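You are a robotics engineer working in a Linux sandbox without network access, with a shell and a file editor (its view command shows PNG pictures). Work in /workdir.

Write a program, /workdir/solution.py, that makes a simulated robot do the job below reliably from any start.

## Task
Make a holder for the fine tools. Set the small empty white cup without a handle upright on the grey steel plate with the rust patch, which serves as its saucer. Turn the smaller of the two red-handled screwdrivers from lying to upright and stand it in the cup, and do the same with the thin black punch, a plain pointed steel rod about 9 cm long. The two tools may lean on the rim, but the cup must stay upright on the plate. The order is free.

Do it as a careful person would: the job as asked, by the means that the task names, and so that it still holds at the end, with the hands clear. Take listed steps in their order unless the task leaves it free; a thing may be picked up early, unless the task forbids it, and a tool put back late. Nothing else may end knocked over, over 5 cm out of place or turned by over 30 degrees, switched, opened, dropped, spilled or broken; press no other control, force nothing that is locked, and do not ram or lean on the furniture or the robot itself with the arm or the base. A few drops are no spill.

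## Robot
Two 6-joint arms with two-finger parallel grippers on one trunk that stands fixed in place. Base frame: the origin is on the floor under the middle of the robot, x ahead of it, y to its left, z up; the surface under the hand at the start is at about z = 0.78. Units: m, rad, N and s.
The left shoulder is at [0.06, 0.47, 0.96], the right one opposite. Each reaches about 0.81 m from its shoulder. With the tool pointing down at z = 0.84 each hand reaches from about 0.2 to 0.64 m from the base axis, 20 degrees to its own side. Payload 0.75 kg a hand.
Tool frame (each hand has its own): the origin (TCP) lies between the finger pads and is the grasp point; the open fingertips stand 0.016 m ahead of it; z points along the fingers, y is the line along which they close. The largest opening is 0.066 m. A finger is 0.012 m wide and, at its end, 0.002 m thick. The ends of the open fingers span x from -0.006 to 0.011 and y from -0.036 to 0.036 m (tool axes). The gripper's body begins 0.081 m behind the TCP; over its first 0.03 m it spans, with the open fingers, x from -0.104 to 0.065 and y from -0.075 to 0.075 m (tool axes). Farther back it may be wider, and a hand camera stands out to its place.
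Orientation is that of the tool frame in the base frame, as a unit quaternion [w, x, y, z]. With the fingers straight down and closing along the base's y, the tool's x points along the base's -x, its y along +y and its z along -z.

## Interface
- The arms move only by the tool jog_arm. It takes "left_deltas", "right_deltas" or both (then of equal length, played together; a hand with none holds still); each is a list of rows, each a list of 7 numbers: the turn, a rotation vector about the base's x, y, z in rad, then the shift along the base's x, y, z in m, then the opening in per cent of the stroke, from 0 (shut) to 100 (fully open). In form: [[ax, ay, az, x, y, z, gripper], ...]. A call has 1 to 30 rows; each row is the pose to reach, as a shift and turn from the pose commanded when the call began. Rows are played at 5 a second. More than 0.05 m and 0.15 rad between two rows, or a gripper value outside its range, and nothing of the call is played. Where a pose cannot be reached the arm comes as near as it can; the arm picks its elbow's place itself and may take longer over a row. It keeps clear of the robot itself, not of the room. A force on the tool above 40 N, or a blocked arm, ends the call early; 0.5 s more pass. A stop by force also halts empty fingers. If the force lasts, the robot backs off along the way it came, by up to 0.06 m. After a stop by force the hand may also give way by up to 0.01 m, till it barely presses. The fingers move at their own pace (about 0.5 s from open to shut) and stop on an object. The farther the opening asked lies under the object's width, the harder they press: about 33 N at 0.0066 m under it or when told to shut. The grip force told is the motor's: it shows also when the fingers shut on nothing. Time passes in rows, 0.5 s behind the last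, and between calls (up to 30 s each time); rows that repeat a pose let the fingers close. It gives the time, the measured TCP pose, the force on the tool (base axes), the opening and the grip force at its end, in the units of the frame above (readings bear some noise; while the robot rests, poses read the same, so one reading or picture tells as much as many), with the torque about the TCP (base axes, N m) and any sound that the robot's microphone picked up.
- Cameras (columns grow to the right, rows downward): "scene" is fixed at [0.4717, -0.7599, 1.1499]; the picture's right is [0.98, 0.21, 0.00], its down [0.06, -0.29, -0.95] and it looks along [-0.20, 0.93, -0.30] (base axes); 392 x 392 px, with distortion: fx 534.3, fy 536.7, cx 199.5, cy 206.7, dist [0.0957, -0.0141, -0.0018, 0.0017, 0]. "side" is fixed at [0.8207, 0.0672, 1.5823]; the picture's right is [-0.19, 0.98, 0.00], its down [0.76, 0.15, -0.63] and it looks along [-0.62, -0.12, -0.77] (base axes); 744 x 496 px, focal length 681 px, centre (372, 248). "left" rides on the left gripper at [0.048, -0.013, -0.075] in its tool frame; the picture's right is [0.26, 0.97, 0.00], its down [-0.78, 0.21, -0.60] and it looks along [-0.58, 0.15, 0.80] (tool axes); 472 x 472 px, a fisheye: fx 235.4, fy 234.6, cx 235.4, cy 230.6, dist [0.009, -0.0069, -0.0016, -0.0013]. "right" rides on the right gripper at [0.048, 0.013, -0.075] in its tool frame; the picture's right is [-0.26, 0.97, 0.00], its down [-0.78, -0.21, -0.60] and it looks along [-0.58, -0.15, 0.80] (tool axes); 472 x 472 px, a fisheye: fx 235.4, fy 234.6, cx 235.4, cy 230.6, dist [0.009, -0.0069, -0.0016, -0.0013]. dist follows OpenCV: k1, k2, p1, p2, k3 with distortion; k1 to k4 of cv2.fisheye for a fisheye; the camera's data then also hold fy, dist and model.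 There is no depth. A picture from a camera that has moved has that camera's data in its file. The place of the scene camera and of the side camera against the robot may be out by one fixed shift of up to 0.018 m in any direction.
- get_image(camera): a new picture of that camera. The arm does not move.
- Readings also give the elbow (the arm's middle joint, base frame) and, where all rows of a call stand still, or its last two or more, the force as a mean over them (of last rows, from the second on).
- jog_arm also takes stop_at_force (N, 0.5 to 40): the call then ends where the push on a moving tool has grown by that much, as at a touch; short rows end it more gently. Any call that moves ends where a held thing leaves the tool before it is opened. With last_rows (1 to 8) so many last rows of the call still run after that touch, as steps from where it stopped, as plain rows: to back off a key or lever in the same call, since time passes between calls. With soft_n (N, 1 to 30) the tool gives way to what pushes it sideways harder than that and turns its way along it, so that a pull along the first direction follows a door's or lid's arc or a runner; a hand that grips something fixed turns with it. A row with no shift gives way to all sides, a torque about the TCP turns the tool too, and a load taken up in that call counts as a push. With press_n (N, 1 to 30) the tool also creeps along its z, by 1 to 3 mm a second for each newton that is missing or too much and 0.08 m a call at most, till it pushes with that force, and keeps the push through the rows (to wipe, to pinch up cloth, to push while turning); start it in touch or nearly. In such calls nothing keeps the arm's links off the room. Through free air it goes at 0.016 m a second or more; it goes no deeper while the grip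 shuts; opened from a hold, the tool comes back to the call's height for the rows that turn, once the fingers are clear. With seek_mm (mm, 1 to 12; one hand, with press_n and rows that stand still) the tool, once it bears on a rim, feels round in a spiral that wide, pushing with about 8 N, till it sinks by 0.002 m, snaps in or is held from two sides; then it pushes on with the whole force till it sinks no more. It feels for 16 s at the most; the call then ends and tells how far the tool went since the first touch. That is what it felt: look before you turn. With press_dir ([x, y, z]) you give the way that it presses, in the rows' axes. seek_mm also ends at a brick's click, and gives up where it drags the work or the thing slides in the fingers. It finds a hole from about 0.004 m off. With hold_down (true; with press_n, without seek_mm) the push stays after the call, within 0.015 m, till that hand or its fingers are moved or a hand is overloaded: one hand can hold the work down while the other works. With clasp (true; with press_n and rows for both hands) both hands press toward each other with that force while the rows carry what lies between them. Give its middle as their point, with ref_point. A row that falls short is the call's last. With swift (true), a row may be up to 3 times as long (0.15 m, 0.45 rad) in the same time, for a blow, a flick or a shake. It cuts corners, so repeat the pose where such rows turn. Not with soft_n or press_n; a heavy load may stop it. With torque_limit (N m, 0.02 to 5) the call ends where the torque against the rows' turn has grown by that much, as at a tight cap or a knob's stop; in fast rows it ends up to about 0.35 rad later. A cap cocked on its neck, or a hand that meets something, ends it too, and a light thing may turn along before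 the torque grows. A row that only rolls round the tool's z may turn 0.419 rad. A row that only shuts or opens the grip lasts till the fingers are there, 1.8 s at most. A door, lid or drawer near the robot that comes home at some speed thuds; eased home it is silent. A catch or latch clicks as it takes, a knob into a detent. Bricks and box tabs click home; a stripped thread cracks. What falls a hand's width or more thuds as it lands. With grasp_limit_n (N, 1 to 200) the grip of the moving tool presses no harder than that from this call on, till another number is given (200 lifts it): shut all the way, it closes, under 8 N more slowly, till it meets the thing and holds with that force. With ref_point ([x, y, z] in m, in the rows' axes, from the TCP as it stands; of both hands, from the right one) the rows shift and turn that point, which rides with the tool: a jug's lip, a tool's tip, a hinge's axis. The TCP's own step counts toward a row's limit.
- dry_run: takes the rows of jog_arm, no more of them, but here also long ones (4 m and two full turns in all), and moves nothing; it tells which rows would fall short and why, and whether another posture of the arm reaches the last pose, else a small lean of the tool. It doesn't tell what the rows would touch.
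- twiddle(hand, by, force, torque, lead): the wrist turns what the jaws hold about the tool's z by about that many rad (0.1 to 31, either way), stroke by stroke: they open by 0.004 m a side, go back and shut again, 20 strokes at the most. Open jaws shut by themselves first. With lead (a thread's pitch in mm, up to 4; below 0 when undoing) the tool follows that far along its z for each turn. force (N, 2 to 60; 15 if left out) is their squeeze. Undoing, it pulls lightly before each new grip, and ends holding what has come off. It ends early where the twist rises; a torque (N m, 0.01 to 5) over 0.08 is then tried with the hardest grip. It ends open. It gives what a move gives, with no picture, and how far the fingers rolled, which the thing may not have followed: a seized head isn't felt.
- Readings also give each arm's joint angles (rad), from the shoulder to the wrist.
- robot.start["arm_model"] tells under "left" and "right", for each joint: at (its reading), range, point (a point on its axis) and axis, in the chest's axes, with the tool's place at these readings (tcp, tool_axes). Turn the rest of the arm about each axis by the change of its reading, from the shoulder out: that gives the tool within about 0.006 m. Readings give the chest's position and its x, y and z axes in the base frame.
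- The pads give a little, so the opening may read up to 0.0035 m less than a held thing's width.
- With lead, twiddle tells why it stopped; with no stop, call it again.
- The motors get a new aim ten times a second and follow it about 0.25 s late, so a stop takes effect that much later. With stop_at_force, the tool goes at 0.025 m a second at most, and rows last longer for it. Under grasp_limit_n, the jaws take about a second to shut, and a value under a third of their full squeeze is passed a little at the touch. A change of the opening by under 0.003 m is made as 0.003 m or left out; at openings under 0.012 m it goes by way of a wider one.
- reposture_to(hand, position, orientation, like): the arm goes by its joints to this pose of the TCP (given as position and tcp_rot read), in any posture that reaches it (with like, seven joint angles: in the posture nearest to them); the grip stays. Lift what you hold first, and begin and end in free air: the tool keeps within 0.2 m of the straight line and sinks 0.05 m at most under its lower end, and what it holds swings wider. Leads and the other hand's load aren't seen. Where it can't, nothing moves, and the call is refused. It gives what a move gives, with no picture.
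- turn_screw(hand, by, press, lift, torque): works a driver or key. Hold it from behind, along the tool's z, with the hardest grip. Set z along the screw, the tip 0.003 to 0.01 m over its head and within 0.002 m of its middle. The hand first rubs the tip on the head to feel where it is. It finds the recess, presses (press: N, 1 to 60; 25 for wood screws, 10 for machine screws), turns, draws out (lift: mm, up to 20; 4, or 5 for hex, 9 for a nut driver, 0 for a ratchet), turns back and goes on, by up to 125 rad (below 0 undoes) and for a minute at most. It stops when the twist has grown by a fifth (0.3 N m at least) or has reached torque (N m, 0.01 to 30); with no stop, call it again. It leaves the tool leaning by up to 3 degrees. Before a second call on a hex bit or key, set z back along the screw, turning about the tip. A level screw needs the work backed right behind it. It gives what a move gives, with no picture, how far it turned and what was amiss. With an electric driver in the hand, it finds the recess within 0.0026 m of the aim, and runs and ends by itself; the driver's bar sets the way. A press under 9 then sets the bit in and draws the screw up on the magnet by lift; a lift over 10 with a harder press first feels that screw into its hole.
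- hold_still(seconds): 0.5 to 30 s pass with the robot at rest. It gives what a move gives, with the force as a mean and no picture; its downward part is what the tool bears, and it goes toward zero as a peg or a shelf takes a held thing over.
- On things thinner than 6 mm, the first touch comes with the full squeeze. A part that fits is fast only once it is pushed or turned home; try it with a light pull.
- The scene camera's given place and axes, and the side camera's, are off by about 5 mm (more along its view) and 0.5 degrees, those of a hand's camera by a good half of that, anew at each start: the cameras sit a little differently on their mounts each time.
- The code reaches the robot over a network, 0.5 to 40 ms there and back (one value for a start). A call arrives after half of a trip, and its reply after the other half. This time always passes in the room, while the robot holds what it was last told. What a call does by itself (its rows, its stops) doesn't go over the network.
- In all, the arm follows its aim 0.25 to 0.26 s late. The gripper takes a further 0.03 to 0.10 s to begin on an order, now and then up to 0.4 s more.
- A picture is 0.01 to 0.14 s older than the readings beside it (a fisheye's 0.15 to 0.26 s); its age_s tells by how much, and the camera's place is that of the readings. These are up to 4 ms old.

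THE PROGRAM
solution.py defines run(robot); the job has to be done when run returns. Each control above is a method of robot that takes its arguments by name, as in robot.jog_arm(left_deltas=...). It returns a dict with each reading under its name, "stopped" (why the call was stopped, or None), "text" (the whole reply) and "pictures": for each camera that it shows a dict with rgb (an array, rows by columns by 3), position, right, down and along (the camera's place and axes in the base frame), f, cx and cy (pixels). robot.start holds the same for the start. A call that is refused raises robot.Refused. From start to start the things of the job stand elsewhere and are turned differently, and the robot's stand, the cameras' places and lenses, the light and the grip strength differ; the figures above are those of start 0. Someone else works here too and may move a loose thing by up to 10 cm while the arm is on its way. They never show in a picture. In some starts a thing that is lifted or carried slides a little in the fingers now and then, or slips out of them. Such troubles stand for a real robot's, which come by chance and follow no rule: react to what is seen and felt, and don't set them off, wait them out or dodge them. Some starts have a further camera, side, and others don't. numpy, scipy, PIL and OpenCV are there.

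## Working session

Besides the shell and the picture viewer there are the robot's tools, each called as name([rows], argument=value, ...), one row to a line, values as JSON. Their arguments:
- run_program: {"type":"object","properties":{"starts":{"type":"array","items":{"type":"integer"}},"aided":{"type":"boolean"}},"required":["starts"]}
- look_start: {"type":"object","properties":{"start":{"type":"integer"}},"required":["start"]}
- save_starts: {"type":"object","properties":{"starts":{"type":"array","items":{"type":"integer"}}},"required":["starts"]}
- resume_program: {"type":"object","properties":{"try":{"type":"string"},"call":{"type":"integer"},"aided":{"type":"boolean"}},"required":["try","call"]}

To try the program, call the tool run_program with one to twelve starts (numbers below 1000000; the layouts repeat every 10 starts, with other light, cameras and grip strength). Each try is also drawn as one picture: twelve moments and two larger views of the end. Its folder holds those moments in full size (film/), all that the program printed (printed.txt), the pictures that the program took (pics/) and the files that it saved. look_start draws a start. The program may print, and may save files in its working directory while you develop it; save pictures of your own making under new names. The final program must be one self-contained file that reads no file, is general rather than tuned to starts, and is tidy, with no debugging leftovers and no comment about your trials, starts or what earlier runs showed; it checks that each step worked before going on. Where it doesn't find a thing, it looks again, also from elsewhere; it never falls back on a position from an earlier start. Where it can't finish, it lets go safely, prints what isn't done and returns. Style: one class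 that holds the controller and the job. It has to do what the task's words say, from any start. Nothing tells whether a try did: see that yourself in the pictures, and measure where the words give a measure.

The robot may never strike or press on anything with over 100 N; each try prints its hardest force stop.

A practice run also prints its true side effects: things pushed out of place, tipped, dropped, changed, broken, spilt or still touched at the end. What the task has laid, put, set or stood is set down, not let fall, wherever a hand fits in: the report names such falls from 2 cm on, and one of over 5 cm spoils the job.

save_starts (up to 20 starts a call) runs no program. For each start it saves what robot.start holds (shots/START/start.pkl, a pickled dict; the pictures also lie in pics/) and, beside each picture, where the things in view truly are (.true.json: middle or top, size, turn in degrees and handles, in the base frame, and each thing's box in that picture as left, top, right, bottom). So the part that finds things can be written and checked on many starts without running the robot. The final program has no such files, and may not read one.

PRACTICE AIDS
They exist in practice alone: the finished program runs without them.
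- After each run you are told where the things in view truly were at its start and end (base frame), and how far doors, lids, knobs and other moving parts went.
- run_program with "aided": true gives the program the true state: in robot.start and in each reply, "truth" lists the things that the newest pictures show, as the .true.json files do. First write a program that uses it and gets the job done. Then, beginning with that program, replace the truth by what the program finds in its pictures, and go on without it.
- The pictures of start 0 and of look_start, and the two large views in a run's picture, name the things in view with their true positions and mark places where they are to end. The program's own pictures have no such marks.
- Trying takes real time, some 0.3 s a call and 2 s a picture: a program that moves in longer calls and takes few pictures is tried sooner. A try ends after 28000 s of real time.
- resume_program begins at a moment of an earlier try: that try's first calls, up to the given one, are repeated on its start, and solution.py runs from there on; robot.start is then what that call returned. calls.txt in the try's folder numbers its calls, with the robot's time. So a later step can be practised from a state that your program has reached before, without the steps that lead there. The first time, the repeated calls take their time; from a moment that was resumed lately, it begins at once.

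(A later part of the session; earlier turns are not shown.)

```bash
cd /workdir && sed -n 520,1003p src/c_job.py
```

```text
        if held.name == "cup":
            found = find_held_cup(view, marks[1])
            found.marks = (found.marks - position) @ axes
        else:
            cup = self.things["cup"]
            found = find_held_tool(view, held, position, axes,
                                   cup if marks[1, 2] < cup.marks[1, 2] else None)
        if found.quality < 0.45:
            return np.inf
        slid, held.marks = np.linalg.norm(found.marks - held.marks, axis=1).max(), found.marks
        return slid

    def let_go(self, hand):
        """Opens the fingers just clear of the held thing and notes where that is."""
        held = self.held.pop(hand)
        self.things[held.name] = thing_at(self.in_base(hand, held.marks), quality=0.0)
        self.grip(hand, clear_opening(held.name))

    # ------------------------------------------------------------------------------- the cup

    def cup_seat(self):
        """Where on the plate the cup's base goes: a little toward the arm with the longer way."""
        plate = self.things["plate"]
        centre = plate.marks[0]
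        far = max(SHOULDER.values(), key=lambda shoulder: gap(shoulder, centre))
        shift = unit(at_height(far - centre, 0)) * np.clip(gap(far, centre) - 0.74, 0, 0.015)
        limit = np.r_[PLATE_SIZE / 2 - CUP_RADIUS - 0.008, 0]
        return centre + plate.axes @ np.clip(shift @ plate.axes, -limit, limit)

    def cup_is_seated(self):
        base, rim = self.things["cup"].marks
        return (over_plate(self.things["plate"], rim, CUP_RADIUS - 0.002)
                and gap(base, rim) < 0.011)

    def plan_cup_grasp(self, choice=None):
        (base, rim), seat, body = self.things["cup"].marks, self.cup_seat(), hand_points(STROKE)
        upright = aligning(UP, rim - base) if gap(base, rim) > 0.006 else np.eye(3)
        position = rim - CUP_GRIP_DEPTH * upright[:, 2]
        target, plans = seat + (CUP_HEIGHT - CUP_GRIP_DEPTH) * UP, []
        for hand, tilt, swivel in ([choice] if choice else
                                   product(HANDS, (12, 0, 22, 32, 42), range(-90, 91, 15))):
            axes, seat_axes = [
                hand_axes(bearing(place - SHOULDER[hand]) + np.radians(swivel), np.radians(tilt))
                for place in (base, seat)]
            axes = upright @ axes
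            cost = self.strain(hand, (position, axes), (position + 0.06 * UP, axes),
                               (target, seat_axes), (target + 0.06 * UP, seat_axes))
            if cost < np.inf:
                cost += 0.03 * abs(tilt - 10) + 0.01 * abs(swivel)
                cost += self.crowding(body @ axes.T + position + 0.02 * UP, mind_cup=False)
                cost += sum(3 * ramp(abs((tool.marks[0] - rim) @ axes[:, 1]), 0.01, 0.025)
                            for tool in self.stood.values())
            plans.append(SimpleNamespace(cost=cost, hand=hand, position=position, axes=axes,
                                         seat_axes=seat_axes, choice=(hand, tilt, swivel)))
        return cheapest(plans)

    def cup_pose(self, hand, axes, place):
        """The pose near these axes in which the held cup stands upright on a place."""
        base, rim = self.held[hand].marks
        if gap(axes @ rim, axes @ base) > 0.002:
            axes = aligning(axes @ (rim - base), UP) @ axes
        return place - axes @ base, axes

    def carry_cup(self, hand, axes, place):
        """Brings the held cup, low and slowly, to just over a place."""
        position, axes = self.cup_pose(hand, axes, at_height(place, BENCH_Z + 0.021))
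        self.travel(hand, position, axes, step=SLOW)
        self.settle(hand, position, axes, 0.003)

    def lower_cup(self, hand, axes, place):
        position, axes = self.cup_pose(hand, axes, place)
        self.move(hand, position - 0.002 * UP, axes, 0.003, free=False)
        if self.pose(hand)[0][2] > position[2] + 0.003:
            self.move(hand, position - 0.006 * UP, axes, 0.003, free=False)
        self.let_go(hand)
        self.rise(hand, 0.055, 0.007)

    def set_cup_on_plate(self):
        grasp = self.approach("cup", self.plan_cup_grasp, (0.06, 0.04), STROKE)
        hand, axes = grasp.hand, grasp.axes
        self.descend(hand, grasp.position, axes, CREEP)
        self.settle(hand, grasp.position, axes, 0.003)
        if self.update("cup", self.look(hand)) > 0.006:
            raise RuntimeError("the cup is not between the fingers")
        self.grip(hand, 0.0)
        if not self.holds(hand, "cup"):
            raise RuntimeError("the fingers did not close on the cup")
        self.take(hand, "cup")
        origin = self.held[hand].origin = self.things.pop("cup").marks[0]
        self.note_clear(gap(self.room, origin) < CUP_RADIUS + 0.02)
        self.move(hand, grasp.position + (BENCH_Z + 0.021 - origin[2]) * UP, axes, CREEP)
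        self.update_held(hand, self.look(hand))
        for _ in range(4):
            self.carry_cup(hand, grasp.seat_axes, self.cup_seat())
            view = self.look(hand)
            slid, moved = self.update_held(hand, view), self.update("plate", view)
            if moved == np.inf:
                raise RuntimeError("the plate is not under the cup")
            if slid < 0.004 and moved < 0.005:
                return self.lower_cup(hand, grasp.seat_axes, self.cup_seat())
        raise RuntimeError("the cup did not come to rest over the plate")

    # ----------------------------------------------------------------------------- the tools

    def pinch(self, name, marks, hand, lean, skew=0, by_butt=True):
        """A pinch of a lying tool, with the tip on the camera's side so that it can point down.

        The hand leans back over the tool.  Fingers set askew turn the tool as they close."""
        kind, body = TOOLS[name], hand_points(clear_opening(name))
        way = unit(marks[1] - marks[0])
        place = marks[0] + (kind.grip_in if by_butt else kind.balance) * way
        axes = hand_axes(bearing(-way) + np.radians(skew), -np.radians(lean))
        position = at_height(place - FINGERTIP * axes[:, 2],
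                             place[2] - kind.radius - (body @ axes[2]).min())
        cost = self.strain(hand, (position, axes), (position + 0.05 * UP, axes))
        if cost < np.inf:
            cost += 3 * self.crowding(body @ axes.T + position)
            cost += 0.7 * kind.leans.index(lean) + 0.3 * abs(skew)
        return SimpleNamespace(
            cost=cost, hand=hand, position=position, axes=axes, choice=(hand, lean, skew, by_butt),
            by_butt=by_butt, marks=place + (marks - place) @ rot_z(np.radians(skew)).T)

    def cost_to_stand(self, name, hand, lean):
        """What it takes to stand a tool after such a pinch; at worst it has to be taken anew."""
        kind = TOOLS[name]
        marks = PINCH + np.outer(np.array([0, kind.length]) - kind.grip_in,
                                 rot_y(-np.radians(lean))[:, 0])
        return min(self.plan_stand(hand, name, marks).cost, REGRASP_COST)

    def plan_tool_grasp(self, name, choice=None):
        """The best pinch.  A tool whose butt is hemmed in is taken by its middle, to be moved."""
        plans, to_stand = [], cache(partial(self.cost_to_stand, name))
        choices = [choice] if choice else product(HANDS, TOOLS[name].leans, SKEWS, (True, False))
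        for hand, lean, skew, by_butt in choices:
            plan = self.pinch(name, self.things[name].marks, hand, lean, skew, by_butt)
            if plan.cost < np.inf and by_butt:
                plan.cost += to_stand(hand, lean) + 2 * REGRASP_COST * (self.misses[name] % 2)
            else:
                plan.cost += REGRASP_COST + 5
            plans.append(plan)
        return cheapest(plans)

    def tightness(self, name, marks, axes, feet):
        """For each foot, a cost for the room that a tool and its fingers lack on their way down."""
        kind, rim = TOOLS[name], self.things["cup"].marks[1]
        lengths = np.linspace(0, CUP_HEIGHT, 15)
        radii = np.interp(kind.length - lengths, *kind.profile)
        shafts = feet[:, None] - lengths[:, None] * (axes @ unit(marks[1] - marks[0]))
        lacks = [ROOM_TO_WALL + (gap(shafts, rim) + radii).max(1) - CUP_BORE]
        for other, tool in self.stood.items():
            swept = shafts + np.linspace(0, TOOLS[other].length, 10)[:, None, None, None] * UP
            butt, radius = (tool.marks[0] - feet) @ axes + marks[1], TOOLS[other].radius
            between = (segment_distance(swept, *tool.marks) - radii).min((0, 2))
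            lacks += [ROOM_TO_TOOL + radius - between,
                      ROOM_TO_FINGER + radius - finger_clearance(butt, 2 * kind.radius)]
        return 50 * gap(feet, rim) + sum(14 * ramp(lack, 0, 0.011) ** 2 for lack in lacks)

    def plan_stand(self, hand, name, marks, swivels=range(-75, 76, 15)):
        """The pose in which a tool, held with these marks, stands in the cup clear of the other.

        The fingers stay just over the rim, and off the side from which the other hand watches.
        The first tool leans enough to tip onto the rim, where it leaves room for the second."""
        rim, body = self.things["cup"].marks[1], hand_points(clear_opening(name))
        ring = level(np.arange(0, 2 * np.pi, np.pi / 8))
        feet = rim - (CUP_HEIGHT - CUP_FLOOR - 0.002) * UP + np.concatenate(
            [radius * ring for radius in (0, 0.005, 0.009, 0.012, 0.015)])
        way, best = marks[1] - marks[0], SimpleNamespace(cost=np.inf)
        for swivel, lean in product(swivels, (10, 4, -4, -10)):
            heading = bearing(rim - SHOULDER[hand]) + np.radians(swivel)
            axes = hand_axes(heading, np.arctan2(way[0], way[2]) - np.radians(lean))
            tightness = self.tightness(name, marks, axes, feet)
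            position = feet[tightness.argmin()] - axes @ marks[1]
            cost = self.strain(hand, (position, axes), (position + (CUP_HEIGHT + 0.012) * UP, axes))
            if cost < best.cost:
                points = body @ axes.T + position
                short = (rim[2] + 0.002 - points[gap(points, rim) < CUP_RADIUS + 0.008, 2]).max(
                    initial=0)
                position, points = position + short * UP, points + short * UP
                cost += self.crowding(points, mind_cup=False) + tightness.min()
                cost += 0.05 * (10 - lean) + 3 * (lean < 10 and not self.stood)
                cost += 400 * short if short < 0.009 else np.inf
                cost += 3 * ramp(level(heading) @ unit(rim - SHOULDER[OTHER[hand]]), 0.2, 0.9)
                if cost < best.cost:
                    best = SimpleNamespace(cost=cost, position=position, axes=axes, swivel=swivel,
                                           foot=position + axes @ marks[1])
        return best

    def touch_down(self, hand, position, axes):
        """Lowers the fingertips till the bench holds them back, then takes the load off them."""
        self.descend(hand, position + 0.006 * UP, axes, CREEP)
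        self.settle(hand, position + 0.006 * UP, axes)
        over, height = self.joints(hand), np.inf
        for depth in (0.002, 0.0045, 0.007, 0.0095):
            self.move(hand, position - depth * UP, axes, 0.003, free=False)
            before, height = height, self.pose(hand)[0][2]
            if before - height < 0.001 and height < position[2] + 0.004:
                break
        q, pressing = self.joints(hand), self.aim[hand]
        self.play(hand, [q + self.sag[hand] + friction(hand, q, 0.4 * np.sign(over - q))] * 2)
        if self.pose(hand)[0][2] > height + 0.001:
            self.play(hand, [pressing] * 2)

    def pick_tool(self, name):
        """Takes a lying tool and returns the hand."""
        if name not in self.things or self.things[name].quality == 0:
            self.locate(name)
        self.offered.discard(name)
        try:
            grasp = self.approach(name, partial(self.plan_tool_grasp, name), (0.05, 0.016),
                                  clear_opening(name))
            hand = grasp.hand
            self.touch_down(hand, grasp.position, grasp.axes)
            self.grip(hand, 0.0)
            self.things[name].marks = grasp.marks
            if not self.holds(hand, name) or (
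                    grasp.by_butt and self.update(name, self.look(hand)) > 0.009):
                self.grip(hand, clear_opening(name))
                raise RuntimeError(f"the fingers did not close on the {name} as planned")
        except RuntimeError:
            self.misses[name] += 1
            raise
        self.misses[name] = 0
        self.take(hand, name)
        self.seen_mat |= segment_distance(bench_grid(ROOM_CELL, BENCH_Z),
                                          *self.things[name].marks) < 0.012
        return hand

    def carry(self, hand, position, axes):
        """Lifts the held tool and brings it to a pose, low over free mat, where a fall does least.

        The direct way is shifted sideways and in height, step by step, as is cheapest overall."""
        held, (start, start_axes) = self.held[hand], self.pose(hand)
        lift = self.line(hand, self.joints(hand), start + 0.03 * UP, start_axes, 0.007)
        direct = lift and self.swing(hand, lift[-1], position, axes, FAST)
        if not direct:
            raise RuntimeError(f"the {hand} arm has no way to carry the {held.name}")
        poses = [self.pose_at(hand, q) for q in lift[-1:] * 6 + direct + direct[-1:] * 7]
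        steps = np.arange(-6, 7)[:, None]
        shifts = 0.02 * steps[:, None] * unit(np.cross(UP, position - start)) + 0.015 * steps * UP
        room, body = self.mat_room(held.name), self.body(hand)
        ends = np.concatenate([held.marks, finger_points(0, 1)])
        totals = [np.where(shifts.any(-1), np.inf, 0.0)]
        for at, frame in poses:
            places = at + shifts
            points = places[:, :, None] + body @ frame.T
            points[..., 2] = np.maximum(points[..., 2], BENCH_Z)
            middle = places + frame @ held.marks.mean(0)
            exposed = ramp(room[self.cells(middle)[:2]], 0.06, 0)
            cost = 4 * self.crowding(points) + 10 * (middle[..., 2] - BENCH_Z) * (1 + 2 * exposed)
            cost += 100 * (places[..., 2] + (ends @ frame[2]).min() < BENCH_Z + 0.022)
            cost += [[100 * (self.solve(hand, place, frame, 0.05) is None) for place in row]
                     for row in places]
            totals.append(minimum_filter(totals[-1], 3) + cost + np.linalg.norm(shifts, axis=-1))
        shift, path = np.zeros(3), direct[-1:]
        for (at, frame), total in zip(poses[::-1], totals[::-1]):
            near = np.linalg.norm(shifts - shift, axis=-1) < 0.027
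            shift = shifts[near][total[near].argmin()]
            q = self.solve(hand, at + shift, frame, 0.05)
            if q is not None and np.abs(q - path[0]).max() > 0.001:
                path.insert(0, q)
        path = np.repeat(lift[-1:] + path + direct[-1:], 2, axis=0)
        self.follow(hand, lift + list(uniform_filter(path, (3, 1), mode="nearest"))[1:])

    def free_places(self, hand):
        """The middles of some free stretches of mat, best within reach of both arms, with costs."""
        places, room = bench_grid(ROOM_CELL, BENCH_Z), self.mat_room(self.held[hand].name)
        cost = 8 * ramp(room, 0.06, 0.0) + 2 * gap(places, self.pose(hand)[0])
        order = cost + sum(3 * ramp(gap(places, SHOULDER[each]), 0.52, 0.62) for each in HANDS)
        for _ in range(12):
            best = np.unravel_index(order.argmin(), order.shape)
            yield cost[best], places[best]
            order[gap(places, places[best]) < 0.03] = np.inf

    def plan_lay_down(self, hand):
        """Where and how to lay the held tool on free mat, so that it is handy to take again.

        The hand comes down on an arc round the tip's place: however the tool has swung, its tip
        lands there and it is turned flat."""
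        held, plans = self.held[hand], []
        kind, body = TOOLS[held.name], hand_points(clear_opening(held.name))
        way, length = unit(held.marks[1] - held.marks[0]), np.linalg.norm(held.marks[1] - PINCH)
        lean = np.clip(np.arctan2(way[2], way[0]), -0.35, 0.35)
        to_stand = {choice: self.cost_to_stand(held.name, *choice)
                    for choice in product(HANDS, kind.leans[:3])}
        headings = np.radians(range(0, 360, 15))
        for (cost, place), heading in product(self.free_places(hand), headings):
            axes, flat = hand_axes(heading, -lean), -level(heading)
            marks = place + kind.radius * UP + np.outer([-0.5, 0.5], kind.length * flat)
            tip = at_height(marks[1] - axes @ PINCH, BENCH_Z - (body @ axes[2]).min())
            arc = [tip + length * (np.sin(slope) * UP - np.cos(slope) * flat)
                   for slope in np.linspace(1.4, 0, 15)]
            cost += self.strain(hand, (arc[0], axes), (arc[-1], axes))
            if cost < np.inf:
                cost += sum(self.crowding(body @ axes.T + position) for position in arc[::7])
                cost += min(2 * REGRASP_COST, *[self.pinch(held.name, marks, *choice).cost + more
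                                                for choice, more in to_stand.items()])
            plans.append(SimpleNamespace(cost=cost, arc=arc, axes=axes, marks=marks))
        return cheapest(plans)

    def lay_down(self, hand):
        name, plan = self.held[hand].name, self.plan_lay_down(hand)
        self.make_way_for(hand)
        self.travel(hand, plan.arc[0], plan.axes)
        path = [self.solve(hand, position, plan.axes, slack=0.1) for position in plan.arc[1:]]
        self.follow(hand, [q for q in path if q is not None], free=False)
        self.let_go(hand)
        self.things[name] = thing_at(plan.marks)
        self.offered.discard(name)
        self.rise(hand, 0.05)

    def watch(self, hand, stand, used):
        """Brings the other hand to where it sees the cup and the tool over it from the side."""
        rim, watcher = self.things["cup"].marks[1], OTHER[hand]
        busy = KDTree(np.concatenate([
            self.arm_points(hand, stand.position + height * UP, stand.axes)
            for height in (0.0, 0.05, 0.11)]))
        tool = rim + np.linspace(0.02, 0.09, 8)[:, None] * UP

        def penalty(camera, position, axes):
            room = busy.query(self.arm_points(watcher, position, axes))[0].min()
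            behind = hit_level(camera, tool - camera, BENCH_Z)
            on_mat = self.seen_mat[self.cells(behind)[:2]]
            apart = [np.linalg.norm(camera - view.position) for view in used]
            return ((np.inf if room < 0.035 else 6 * ramp(room, 0.065, 0.035)) - 2 * on_mat.mean()
                    - 6 * abs(unit(at_height(camera - rim, 0)) @ stand.axes[:, 1])
                    + sum(8 * ramp(distance, 0.1, 0) for distance in apart))

        pose = self.vantage(watcher, rim + 0.03 * UP, (-0.25, 0, 1), (30, 20, 40, 50),
                            (0.22, 0.25, 0.28, 0.32, 0.38), penalty)
        if pose.cost == np.inf:
            raise RuntimeError(f"the {watcher} hand gets no view of the cup")
        self.travel(watcher, pose.position, pose.axes, STROKE)

    def hover(self, hand, name, swivels=range(-75, 76, 15)):
        """Holds the tool upright over the cup; returns the pose in which it will stand there."""
        stand = self.plan_stand(hand, name, self.held[hand].marks, swivels)
        if stand.cost >= REGRASP_COST:
            raise RuntimeError(f"the {hand} hand can't stand the {name} as it holds it")
        above = stand.position + (CUP_HEIGHT + (0.026 if self.stood else 0.012)) * UP
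        if name not in self.offered:
            self.offered.add(name)
            self.carry(hand, above, stand.axes)
        else:
            self.travel(hand, above, stand.axes)
        self.settle(hand, above, stand.axes)
        return stand

    def aim_at_cup(self, hand, name):
        """Corrects the hover by side views till they confirm both cup and tool."""
        stand, used = self.hover(hand, name), []
        self.watch(hand, stand, used)
        for _ in range(6):
            view = self.look(OTHER[hand])
            slid, moved = self.update_held(hand, view), self.update("cup", view)
            if moved < np.inf and not self.cup_is_seated():
                raise RuntimeError("the cup is not where it was on the plate")
            change = max(slid, moved)
            if change < 0.004:
                return stand
            if change < 0.015:
                stand = self.hover(hand, name, [stand.swivel])
                continue
            self.make_way_for(hand)
            if change < np.inf:
                stand = self.hover(hand, name)
            elif len(used) < 2:
                used.append(view)
            else:
                break
            self.watch(hand, stand, used)
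        raise RuntimeError(f"the {name} was not seen at rest over the cup")

    def stand_tool(self, name):
        hand = self.pick_tool(name)
        stand = self.aim_at_cup(hand, name)
        for height, entering in ((CUP_HEIGHT - 0.02, True), (0.018, False), (0.0, False)):
            self.move(hand, stand.position + (height + 0.001) * UP, stand.axes, CREEP, entering)
            view = self.look(OTHER[hand])
            slid, moved = self.update_held(hand, view), self.update("cup", view)
            if entering and (moved > 0.008 or slid == np.inf):
                raise RuntimeError(f"the {name} was not seen to go into the cup")
            tip, rim = self.in_base(hand, self.held[hand].marks[1]), self.things["cup"].marks[1]
            if gap(tip, rim) > CUP_BORE or tip[2] > stand.foot[2] + height + 0.011:
                raise RuntimeError(f"the {name} did not go into the cup")
        self.let_go(hand)
        self.move(hand, stand.position + 0.02 * UP - 0.03 * stand.axes[:, 2], stand.axes, CREEP)
        self.rise(hand, 0.035)

    # ------------------------------------------------------------------------------- the job

    def inspect(self):
        """Finds out from close by where cup and plate are and which tools stand in the cup."""
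        least = {name: 0.12 if name in self.stood else 0.25 for name in self.offered}
        view, sightings, self.stood = self.locate("cup"), [], {}
        if "plate" not in self.things or self.update("plate", view) > 0.01:
            self.locate("plate")
        while len(self.stood) < len(self.offered) and len(sightings) < 4:
            view = self.look_down_at(self.things["cup"].marks[1], 0.16,
                                     [used for used, _ in sightings], (32, 40, 24, 48))
            if self.update("cup", view) > 0.01:
                raise RuntimeError("the cup did not stay in its place")
            sightings.append((view, self.things["cup"]))
            if len(sightings) > 1:
                tools = {name: find_standing_tool(sightings, name) for name in self.offered}
                self.stood = {name: tool for name, tool in tools.items()
                              if tool.quality > least[name]}

    def steps_left(self):
        seated = {"cup", "plate"} <= set(self.things) and self.cup_is_seated()
        return ["cup"] * (not seated) + [name for name in TOOLS if name not in self.stood]

    def free_hands(self):
        """After a failed step: lifts the hands clear and sets down what is still held."""
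        for hand in HANDS:
            held = self.held.get(hand)
            if held and not self.holds(hand, held.name):
                self.let_go(hand)
            elif not held and self.opening[hand] == 0:
                self.grip(hand, min(self.reading[hand + "_opening"] + 0.014, STROKE))
            height = self.pose(hand)[0][2]
            if hand not in self.held and height < 0.91:
                self.rise(hand, 0.06)
            elif held and held.name in self.offered and height < 0.97:
                self.rise(hand, 0.98 - height)
            if hand in self.adrift:
                self.regain(hand)
        for hand, held in list(self.held.items()):
            if held.name == "cup":
                axes = self.pose(hand)[1]
                self.carry_cup(hand, axes, held.origin)
                self.lower_cup(hand, axes, held.origin)
            else:
                self.lay_down(hand)

    def put_down_here(self, hand):
        """The last resort: lowers a held thing straight down as far as it goes and lets go."""
        position, axes = self.pose(hand)
        lowest = self.in_base(hand, np.r_[self.held[hand].marks, hand_points(0)])[:, 2].min()
        self.attempt(self.move, hand, position + (BENCH_Z + 0.003 - lowest) * UP, axes, CREEP)
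        self.let_go(hand)
        self.rise(hand, 0.06)

    def attempt(self, step, *args):
        """Runs a step and tells whether it went through."""
        try:
            step(*args)
            return True
        except Exception as trouble:
            print(f"{step.__name__}: {trouble}")
            return False

    def run(self):
        """Checks what is left to do and does the next step, till all is done or out of tries."""
        tries, todo = dict.fromkeys(("inspect", "cup", *TOOLS), 0), ["cup", *TOOLS]
        surveyed = any(self.attempt(self.survey) for _ in range(3))
        while surveyed and tries["inspect"] < 4:
            if not any(self.attempt(self.free_hands) for _ in range(3)):
                break
            if not self.attempt(self.inspect):
                tries["inspect"] += 1
                continue
            todo = self.steps_left()
            name = next((name for name in (["cup"] if "cup" in todo else todo)
                         if tries[name] < TRIES), None)
            if name is None:
                break
            if name == "cup":
                self.attempt(self.set_cup_on_plate)
            else:
                self.attempt(self.stand_tool, name)
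            tries[name] += 1 if name in self.things or self.held else TRIES / 2
        for hand in list(self.held):
            self.attempt(self.put_down_here, hand)
        for hand in HANDS:
            self.attempt(self.park, hand)
        for name in todo:
            place = "on the plate" if name == "cup" else "in the cup"
            print(f"Not done: the {name} was not seen to stand {place}.")
        if not todo:
            print("Done: the cup is on the plate and both tools stand in it.")


def run(robot):
    ToolHolderJob(robot).run()
```

```bash
cd /workdir && cat t41.py; python3 t41.py 018_start328 20 40 right | cut -c1-260 | head -60; ls runs/018_start328; head -50 runs/018_start328/printed.txt | cut -c1-200
```

```text
from har import *
import sys
H=sys.argv[4]; run=sys.argv[1]; st,calls,cal=pickle.load(open(f'runs/{run}/rec.pkl','rb'))
j=ToolHolderJob(SimpleNamespace(start=st)); j.calibration=cal
for i in range(int(sys.argv[2]),int(sys.argv[3])+1):
    n,k,o=calls[i-1]
    if n=='get_image': continue
    j.reading=o; p,R=j.pose(H)
    rows=np.array(k.get(H+'_deltas',[[0]*7]))
    print(i,n,len(rows),rows[-1].round(3),'\n   p',p.round(3),'q',j.joints(H).round(2),'tilt %.0f head %.0f'%(np.degrees(np.arccos(-R[2,2])),np.degrees(bearing(R[:,2]))),'F',o[H+'_contact_force'],'el',o[H+'_elbow'])
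    print('   ',[l[:400] for l in o['text'].split('\n') if not l.startswith(('left_','right_','chest','t:','stops so far'))])
21 jog_arm 12 [  0.001   0.367  -0.49    0.013   0.138  -0.121 100.   ] 
   p [ 0.431 -0.058  0.847] q [0.8  0.91 0.84 0.16 1.44 1.11] tilt 9 head 164 F [5.9, 6.0, 5.0] el [0.251, -0.2749, 1.098]
    ["right joints allow a turn about the tool's z of: [1.92, -4.014]"]
23 jog_arm 2 [ 0.     0.     0.     0.     0.     0.    31.818] 
   p [ 0.43  -0.058  0.844] q [0.8  0.91 0.84 0.16 1.44 1.11] tilt 9 head 165 F [-11.9, -11.7, 1.4] el [0.252, -0.2751, 1.097]
    ["right joints allow a turn about the tool's z of: [1.92, -4.014]"]
24 jog_arm 5 [ 0.011  0.001 -0.013  0.006 -0.003 -0.027 31.818] 
   p [ 0.434 -0.059  0.822] q [0.78 0.93 0.87 0.18 1.38 1.1 ] tilt 10 head 160 F [8.4, 6.9, 10.0] el [0.2561, -0.2749, 1.091]
    ["right joints allow a turn about the tool's z of: [1.92, -4.014]"]
25 jog_arm 8 [ 0.04  -0.051 -0.002  0.004  0.002  0.102 31.818] 
   p [ 0.436 -0.059  0.893] q [0.78 0.87 0.76 0.17 1.54 1.13] tilt 9 head 154 F [-4.1, -3.9, -9.6] el [0.249, -0.281, 1.1091]
    ["right joints allow a turn about the tool's z of: [1.92, -4.189]"]
26 jog_arm 10 [ -0.086  -0.308   0.244  -0.024  -0.137   0.051 100.   ] 
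   p [ 0.414 -0.192  0.96 ] q [ 0.71  0.26  1.56 -0.08  1.18  0.83] tilt 8 head 0 F [14.1, 13.3, 2.5] el [0.1632, -0.3811, 1.234]
    ["right joints allow a turn about the tool's z of: [2.094, -3.84]"]
28 jog_arm 10 [  0.001   0.187  -0.254  -0.018   0.148  -0.126 100.   ] 
   p [ 0.402 -0.047  0.848] q [0.9  0.78 1.07 0.01 1.26 1.24] tilt 1 head -3 F [3.0, 3.9, 5.4] el [0.2171, -0.271, 1.131]
    ["right joints allow a turn about the tool's z of: [1.745, -4.189]"]
30 jog_arm 2 [ 0.     0.     0.     0.     0.     0.    31.818] 
   p [ 0.401 -0.046  0.847] q [0.9  0.78 1.07 0.01 1.26 1.24] tilt 1 head -12 F [1.9, 2.4, 5.1] el [0.2171, -0.271, 1.131]
    ["right joints allow a turn about the tool's z of: [1.745, -4.189]"]
31 jog_arm 6 [ 0.007  0.001  0.004  0.004 -0.001 -0.03  31.818] 
   p [ 0.401 -0.047  0.815] q [0.9  0.82 1.1  0.02 1.18 1.24] tilt 0 head 62 F [-0.8, 0.4, 4.6] el [0.2219, -0.2661, 1.1199]
    ["right joints allow a turn about the tool's z of: [1.745, -4.189]"]
33 jog_arm 2 [ 0.011 -0.009  0.007  0.003  0.004  0.008 31.818] 
   p [ 0.403 -0.046  0.817] q [0.9  0.83 1.09 0.02 1.19 1.23] tilt 0 head 21 F [-14.6, -18.7, 0.4] el [0.2219, -0.2661, 1.1199]
    ["right joints allow a turn about the tool's z of: [1.745, -4.189]"]
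34 jog_arm 2 [ 0.002 -0.001  0.003  0.     0.001  0.001 31.818] 
   p [ 0.403 -0.046  0.817] q [0.9  0.83 1.09 0.02 1.19 1.23] tilt 0 head 41 F [-9.2, -10.5, 1.8] el [0.2219, -0.2661, 1.1199]
    ["right joints allow a turn about the tool's z of: [1.745, -4.189]"]
35 jog_arm 2 [ 0.001  0.002 -0.01  -0.     0.     0.    31.818] 
   p [ 0.403 -0.046  0.817] q [0.9  0.83 1.09 0.02 1.19 1.23] tilt 0 head 44 F [-9.4, -12.3, 1.3] el [0.2219, -0.2661, 1.1199]
    ["right joints allow a turn about the tool's z of: [1.745, -4.189]"]
36 jog_arm 2 [ 0.     0.002  0.001 -0.001  0.     0.    31.818] 
   p [ 0.403 -0.045  0.817] q [0.9  0.83 1.09 0.02 1.19 1.23] tilt 0 head 44 F [-8.3, -10.6, 1.7] el [0.2219, -0.2661, 1.1199]
    ["right joints allow a turn about the tool's z of: [1.745, -4.189]"]
37 jog_arm 4 [ 0.011 -0.007 -0.001  0.002  0.003 -0.008 31.818] 
   p [ 0.404 -0.042  0.812] q [0.9  0.84 1.08 0.02 1.18 1.23] tilt 1 head 61 F [-16.0, -20.3, 1.7] el [0.2241, -0.2639, 1.1159]
    ["right joints allow a turn about the tool's z of: [1.745, -4.189]"]
38 jog_arm 7 [ 0.043 -0.033  0.007  0.003  0.003  0.095 31.818] 
   p [ 0.406 -0.04   0.883] q [0.9  0.76 0.99 0.03 1.33 1.23] tilt 2 head 61 F [-1.7, -4.2, -9.6] el [0.215, -0.2753, 1.1369]
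    ["right joints allow a turn about the tool's z of: [1.745, -4.189]"]
39 jog_arm 9 [ -0.073  -0.158   0.239   0.008  -0.157   0.06  100.   ] 
   p [ 0.415 -0.19   0.959] q [ 0.72  0.26  1.57 -0.08  1.16  0.83] tilt 9 head 4 F [15.2, 14.5, 2.6] el [0.1631, -0.381, 1.2339]
    ["right joints allow a turn about the tool's z of: [2.094, -3.84]"]
calls.txt
dbg.txt
film
film.png
pics
printed.txt
rec.pkl
solution.py
stand_tool: something is in the way of the right hand
stand_tool: something is in the way of the right hand
stand_tool: something is in the way of the right hand
stand_tool: something is in the way of the right hand
stand_tool: something is in the way of the right hand
stand_tool: something is in the way of the right hand
stand_tool: something is in the way of the right hand
stand_tool: something is in the way of the right hand
stand_tool: something is in the way of the right hand
stand_tool: something is in the way of the right hand
Not done: the punch was not seen to stand in the cup.
```

```bash
cd /workdir && cat src/z_dev.py src/z_resume.py; head -40 runs/018_start328/dbg.txt | cut -c1-220; grep -n "def friction" -A14 src/a_geom.py; grep -n "JOINT_SAG\|JOINT_FRICTION" src/a_geom.py
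```

```text
# ======== development only
import pickle as _pk, traceback as _tb, time as _tm, builtins as _bi
_LOG=[]
def dbg(*a): _LOG.append(' '.join(str(np.round(x,4)) if isinstance(x,(np.ndarray,float)) else str(x) for x in a))
def print(*a):
    import sys
    if sys.exc_info()[0] not in (None,RuntimeError): dbg(_tb.format_exc()); _bi.print('BUG')
    dbg('>>>',*a); _bi.print(' '.join(map(str,a))[:80])
class _Rec:
    def __init__(s,r): s.r=r; s.start=r.start; s.Refused=r.Refused; s.calls=[]; s.truth={}; s.note(r.start)
    def note(s,o):
        for t in o.get('truth',[]): s.truth[t['name']]=t
    def __getattr__(s,n):
        f=getattr(s.r,n)
        def g(**k):
            o=f(**k); s.note(o); s.calls.append((n,k,o))
            x=[l for l in o['text'].split('\n') if not l.startswith(('left_','right_','chest','t:','stops so far')) and 'joints allow' not in l]
            if n!='get_image' and (x or o.get('stopped')): dbg('  !!',len(s.calls),n,x)
            return o
        return g
_JOB=[]
def _n(): return len(_JOB[0].robot.calls)
def _wrap(name,show=None):
    f=getattr(ToolHolderJob,name)
    def g(self,*a,**k):
        r=f(self,*a,**k)
        dbg(len(self.robot.calls),name,*show(self,a,r))
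        return r
    g.__name__=name
    setattr(ToolHolderJob,name,g)
def _wrapf(name):
    f=globals()[name]
    def g(*a,**k):
        r=f(*a,**k)
        dbg('     ',name,[x for x in a if isinstance(x,(str,float))],r and (round(float(r.quality),2),r.marks.round(4).tolist()))
        return r
    globals()[name]=g
for _f in('find_cup','find_held_cup','find_plate','find_lying_tool','find_held_tool','find_standing_tool'): _wrapf(_f)
def _err(s,a,r):
    p,R=s.pose(a[0]); return [a[0],a[1].round(3),'err',((p-a[1])*1000).round(1),np.degrees(turn_between(a[2],R)).round(1),'F',s.reading[a[0]+'_contact_force'],'t',s.reading['t']]
for _f in('move','travel','touch_down'): _wrap(_f,_err)
_NM={'cup':'soap cup','plate':'steel plate','punch':'centre punch','screwdriver':'small screwdriver'}
_wrap('grip',lambda s,a,r:[a,r,s.reading[a[0]+'_grip_force']])
_wrap('look',lambda s,a,r:[a,'ties',len(s.ties),'dz',round(s.calibration[-1]*1000,1),'op',s.reading[a[0]+'_opening']])
_wrap('approach',lambda s,a,r:[a[0],r.choice,float(r.cost)])
_wrap('update',lambda s,a,r:[a[0],float(r),'truth',s.robot.truth.get(_NM[a[0]],{}).get('centre')])
def _held(s,a,r):
    h=s.held[a[0]]; t=s.robot.truth.get(_NM[h.name],{}).get('centre'); m=s.in_base(a[0],h.marks).mean(0)
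    return [h.name,float(r),'mid',m,'truth',t,'d',t and (1000*(np.array(t)-m)).round(1)]
_wrap('update_held',_held)
_wrap('aim_at_cup',lambda s,a,r:[a,float(r.cost),'foot',s.in_base(a[0],s.held[a[0]].marks)[1]-s.things['cup'].marks[1]])
_wrap('regain',lambda s,a,r:[a,s.adrift,(s.joints(a[0])-s.aim[a[0]]).round(3)])
_wrap('hover',lambda s,a,r:[a,r.swivel,float(r.cost),'tilt',float(np.degrees(np.arccos(-r.axes[2,2])).round())])
_wrap('inspect',lambda s,a,r:[s.steps_left()])
_wrap('survey',lambda s,a,r:[len(s.ties),s.bench_front,np.degrees(s.offsets('left')).round(1),np.degrees(s.offsets('right')).round(1),{k:(v.marks.mean(0).round(3).tolist(),round(float(v.quality),2)) for k,v in s.things.items()}])
def run(robot):
    r=_Rec(robot); job=None; t0=_tm.process_time()
    try:
        job=ToolHolderJob(r); _JOB[:]=[job]; job.run()
    except Exception: dbg(_tb.format_exc()); _bi.print(_tb.format_exc()[-150:])
    dbg('cpu',_tm.process_time()-t0)
    open('dbg.txt','w').write('\n'.join(_LOG)+'\n')
    _pk.dump((robot.start,r.calls,job.calibration),open('rec.pkl','wb'))
_run=run
class _P:
    def __init__(s,r):
        s.r=r; s.Refused=r.Refused
        s.start=dict(r.start,pictures={h:r.get_image(camera=h)['pictures'][h] for h in HANDS})
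    def __getattr__(s,n): return getattr(s.r,n)
def run(robot): _run(_P(robot))
1 travel right [ 0.27 -0.4   1.1 ] err [ 1.6 -1.9 18.7] [ 1.7 -1.9 -0. ] F [10.6, 5.5, 5.8] t 94.6
2 travel left [0.4  0.3  1.04] err [ 1.1 -3.2 -1.1] [-0.4  0.4 -0.3] F [-13.1, 8.1, -5.9] t 97.1
3 look ('left',) ties 0 dz 0.0 op 0.066
4 travel left [0.38 0.16 0.99] err [2.9 2.1 1.4] [ 0.7 -0.5  0.2] F [-15.5, 16.4, -6.4] t 101.1
5 look ('left',) ties 0 dz 0.0 op 0.066
6 travel left [0.4  0.08 0.98] err [-1.6  2.5  3.3] [-0.5  0.5  0. ] F [12.9, -16.4, 2.3] t 104.2
7 look ('left',) ties 0 dz 0.0 op 0.066
8 travel left [0.36 0.05 0.98] err [ 0.5  0.1 -2.4] [-0.  -0.1  0.2] F [-13.4, 21.3, -7.3] t 107.0
9 look ('left',) ties 0 dz 0.0 op 0.066
10 travel left [0.27 0.4  1.1 ] err [-0.4  1.2 -2.3] [0.3 0.5 0.3] F [11.2, -5.2, 7.0] t 110.9
11 travel right [ 0.4  -0.3   1.04] err [-1.4  3.3  8.4] [ 0.7 -1.4  0.2] F [-12.3, -7.3, -5.2] t 113.5
12 look ('right',) ties 0 dz 0.0 op 0.066
13 travel right [ 0.38 -0.16  0.99] err [-2.7  0.2  2.9] [ 0.1  1.1 -0.1] F [-15.0, -16.9, -7.1] t 117.4
14 look ('right',) ties 0 dz 0.0 op 0.066
15 travel right [ 0.4  -0.08  0.98] err [-2.7  1.4  3.6] [ 0.6 -1.2  1.2] F [13.8, 15.9, 2.4] t 120.5
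16 look ('right',) ties 0 dz 0.0 op 0.066
17 travel right [ 0.36 -0.05  0.98] err [-0.5 -1.  -0.7] [-1.  -1.8 -0.4] F [-9.3, -15.3, -4.6] t 123.1
18 look ('right',) ties 0 dz 0.0 op 0.066
      find_cup [0.0] (0.59, [[0.3273, 0.297, 0.78], [0.3273, 0.297, 0.85]])
      find_cup [0.0] (0.38, [[0.4098, 0.3262, 0.7809], [0.4093, 0.3267, 0.8509]])
      find_cup [0.0] (0.83, [[0.3986, -0.1825, 0.7865], [0.3979, -0.1832, 0.8565]])
      find_cup [0.0] (0.82, [[0.3986, -0.181, 0.7873], [0.3986, -0.181, 0.8573]])
      find_cup [0.0] (0.76, [[0.3986, -0.1775, 0.7847], [0.3986, -0.1775, 0.8547]])
      find_cup [0.0] (0.86, [[0.3981, -0.1803, 0.7895], [0.3978, -0.1803, 0.8595]])
      find_cup [0.0] (0.7, [[0.3988, -0.1804, 0.7876], [0.3988, -0.1806, 0.8576]])
      find_cup [0.0] (0.87, [[0.3985, -0.1807, 0.7873], [0.3985, -0.181, 0.8573]])
      find_plate [0.0] (0.4, [[0.5562, 0.4583, 0.788]])
      find_plate [0.0] None
      find_plate [0.0] (0.94, [[0.397, -0.1845, 0.788]])
      find_plate [0.0] (0.85, [[0.3975, -0.1833, 0.788]])
      find_plate [0.0] (0.87, [[0.3967, -0.18, 0.788]])
      find_plate [0.0] (0.82, [[0.3966, -0.1812, 0.788]])
      find_plate [0.0] (0.49, [[0.3981, -0.1803, 0.788]])
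      find_plate [0.0] (0.93, [[0.3973, -0.1815, 0.788]])
      find_lying_tool ['punch', 0.0] (0.6, [[0.394, 0.1232, 0.7835], [0.4254, 0.2032, 0.7835]])
      find_lying_tool ['punch', 0.0] (0.64, [[0.5142, 0.0912, 0.7835], [0.4629, 0.0222, 0.7835]])
      find_lying_tool ['punch', 0.0] (0.74, [[0.4385, -0.0579, 0.7835], [0.3573, -0.0296, 0.7835]])
      find_lying_tool ['punch', 0.0] (0.7, [[0.4435, -0.0586, 0.7835], [0.362, -0.0314, 0.7835]])
      find_lying_tool ['punch', 0.0] (0.74, [[0.4406, -0.0581, 0.7835], [0.3595, -0.0295, 0.7835]])
      find_lying_tool ['punch', 0.0] (0.93, [[0.4402, -0.0578, 0.7835], [0.3588, -0.0304, 0.7835]])
156:def friction(hand, q, way):
157-    """How far commands have to lead joints that move that way.  Lifting a far hand takes more."""
158-    reach = min(gap(forward(hand, q)[0], SHOULDER[hand]), 0.55)
159-    return way * JOINT_FRICTION + np.eye(6)[1] * (way[1] - 1) * 0.042 * (reach - 0.27)
160-
161-
162-def read_joints(reading, hand):
163-    q, mirror = reading[hand + "_joint angles"], -SIDE[hand]
164-    return np.array([mirror * q[0], q[1], q[3], mirror * q[4], q[5], mirror * q[6]])
165-
166-
167-def corrected(hand, q, offsets, position, axes):
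168-    """Where a frame on the hand truly is that the motors' angles q put at position and axes."""
169-    (read_at, read_axes), (true_at, true_axes) = forward(hand, q), forward(hand, q + offsets)
170-    error = true_axes @ read_axes.T
26:JOINT_FRICTION = np.array([3.5, 11.5, 7.5, 3.5, 4.0, 4.0]) / 1000  # half the dead band, rad
27:JOINT_SAG = np.array([0.0, -0.018, -0.008, 0.0, 0.0, 0.0])  # command minus reading at rest
159:    return way * JOINT_FRICTION + np.eye(6)[1] * (way[1] - 1) * 0.042 * (reach - 0.27)
```

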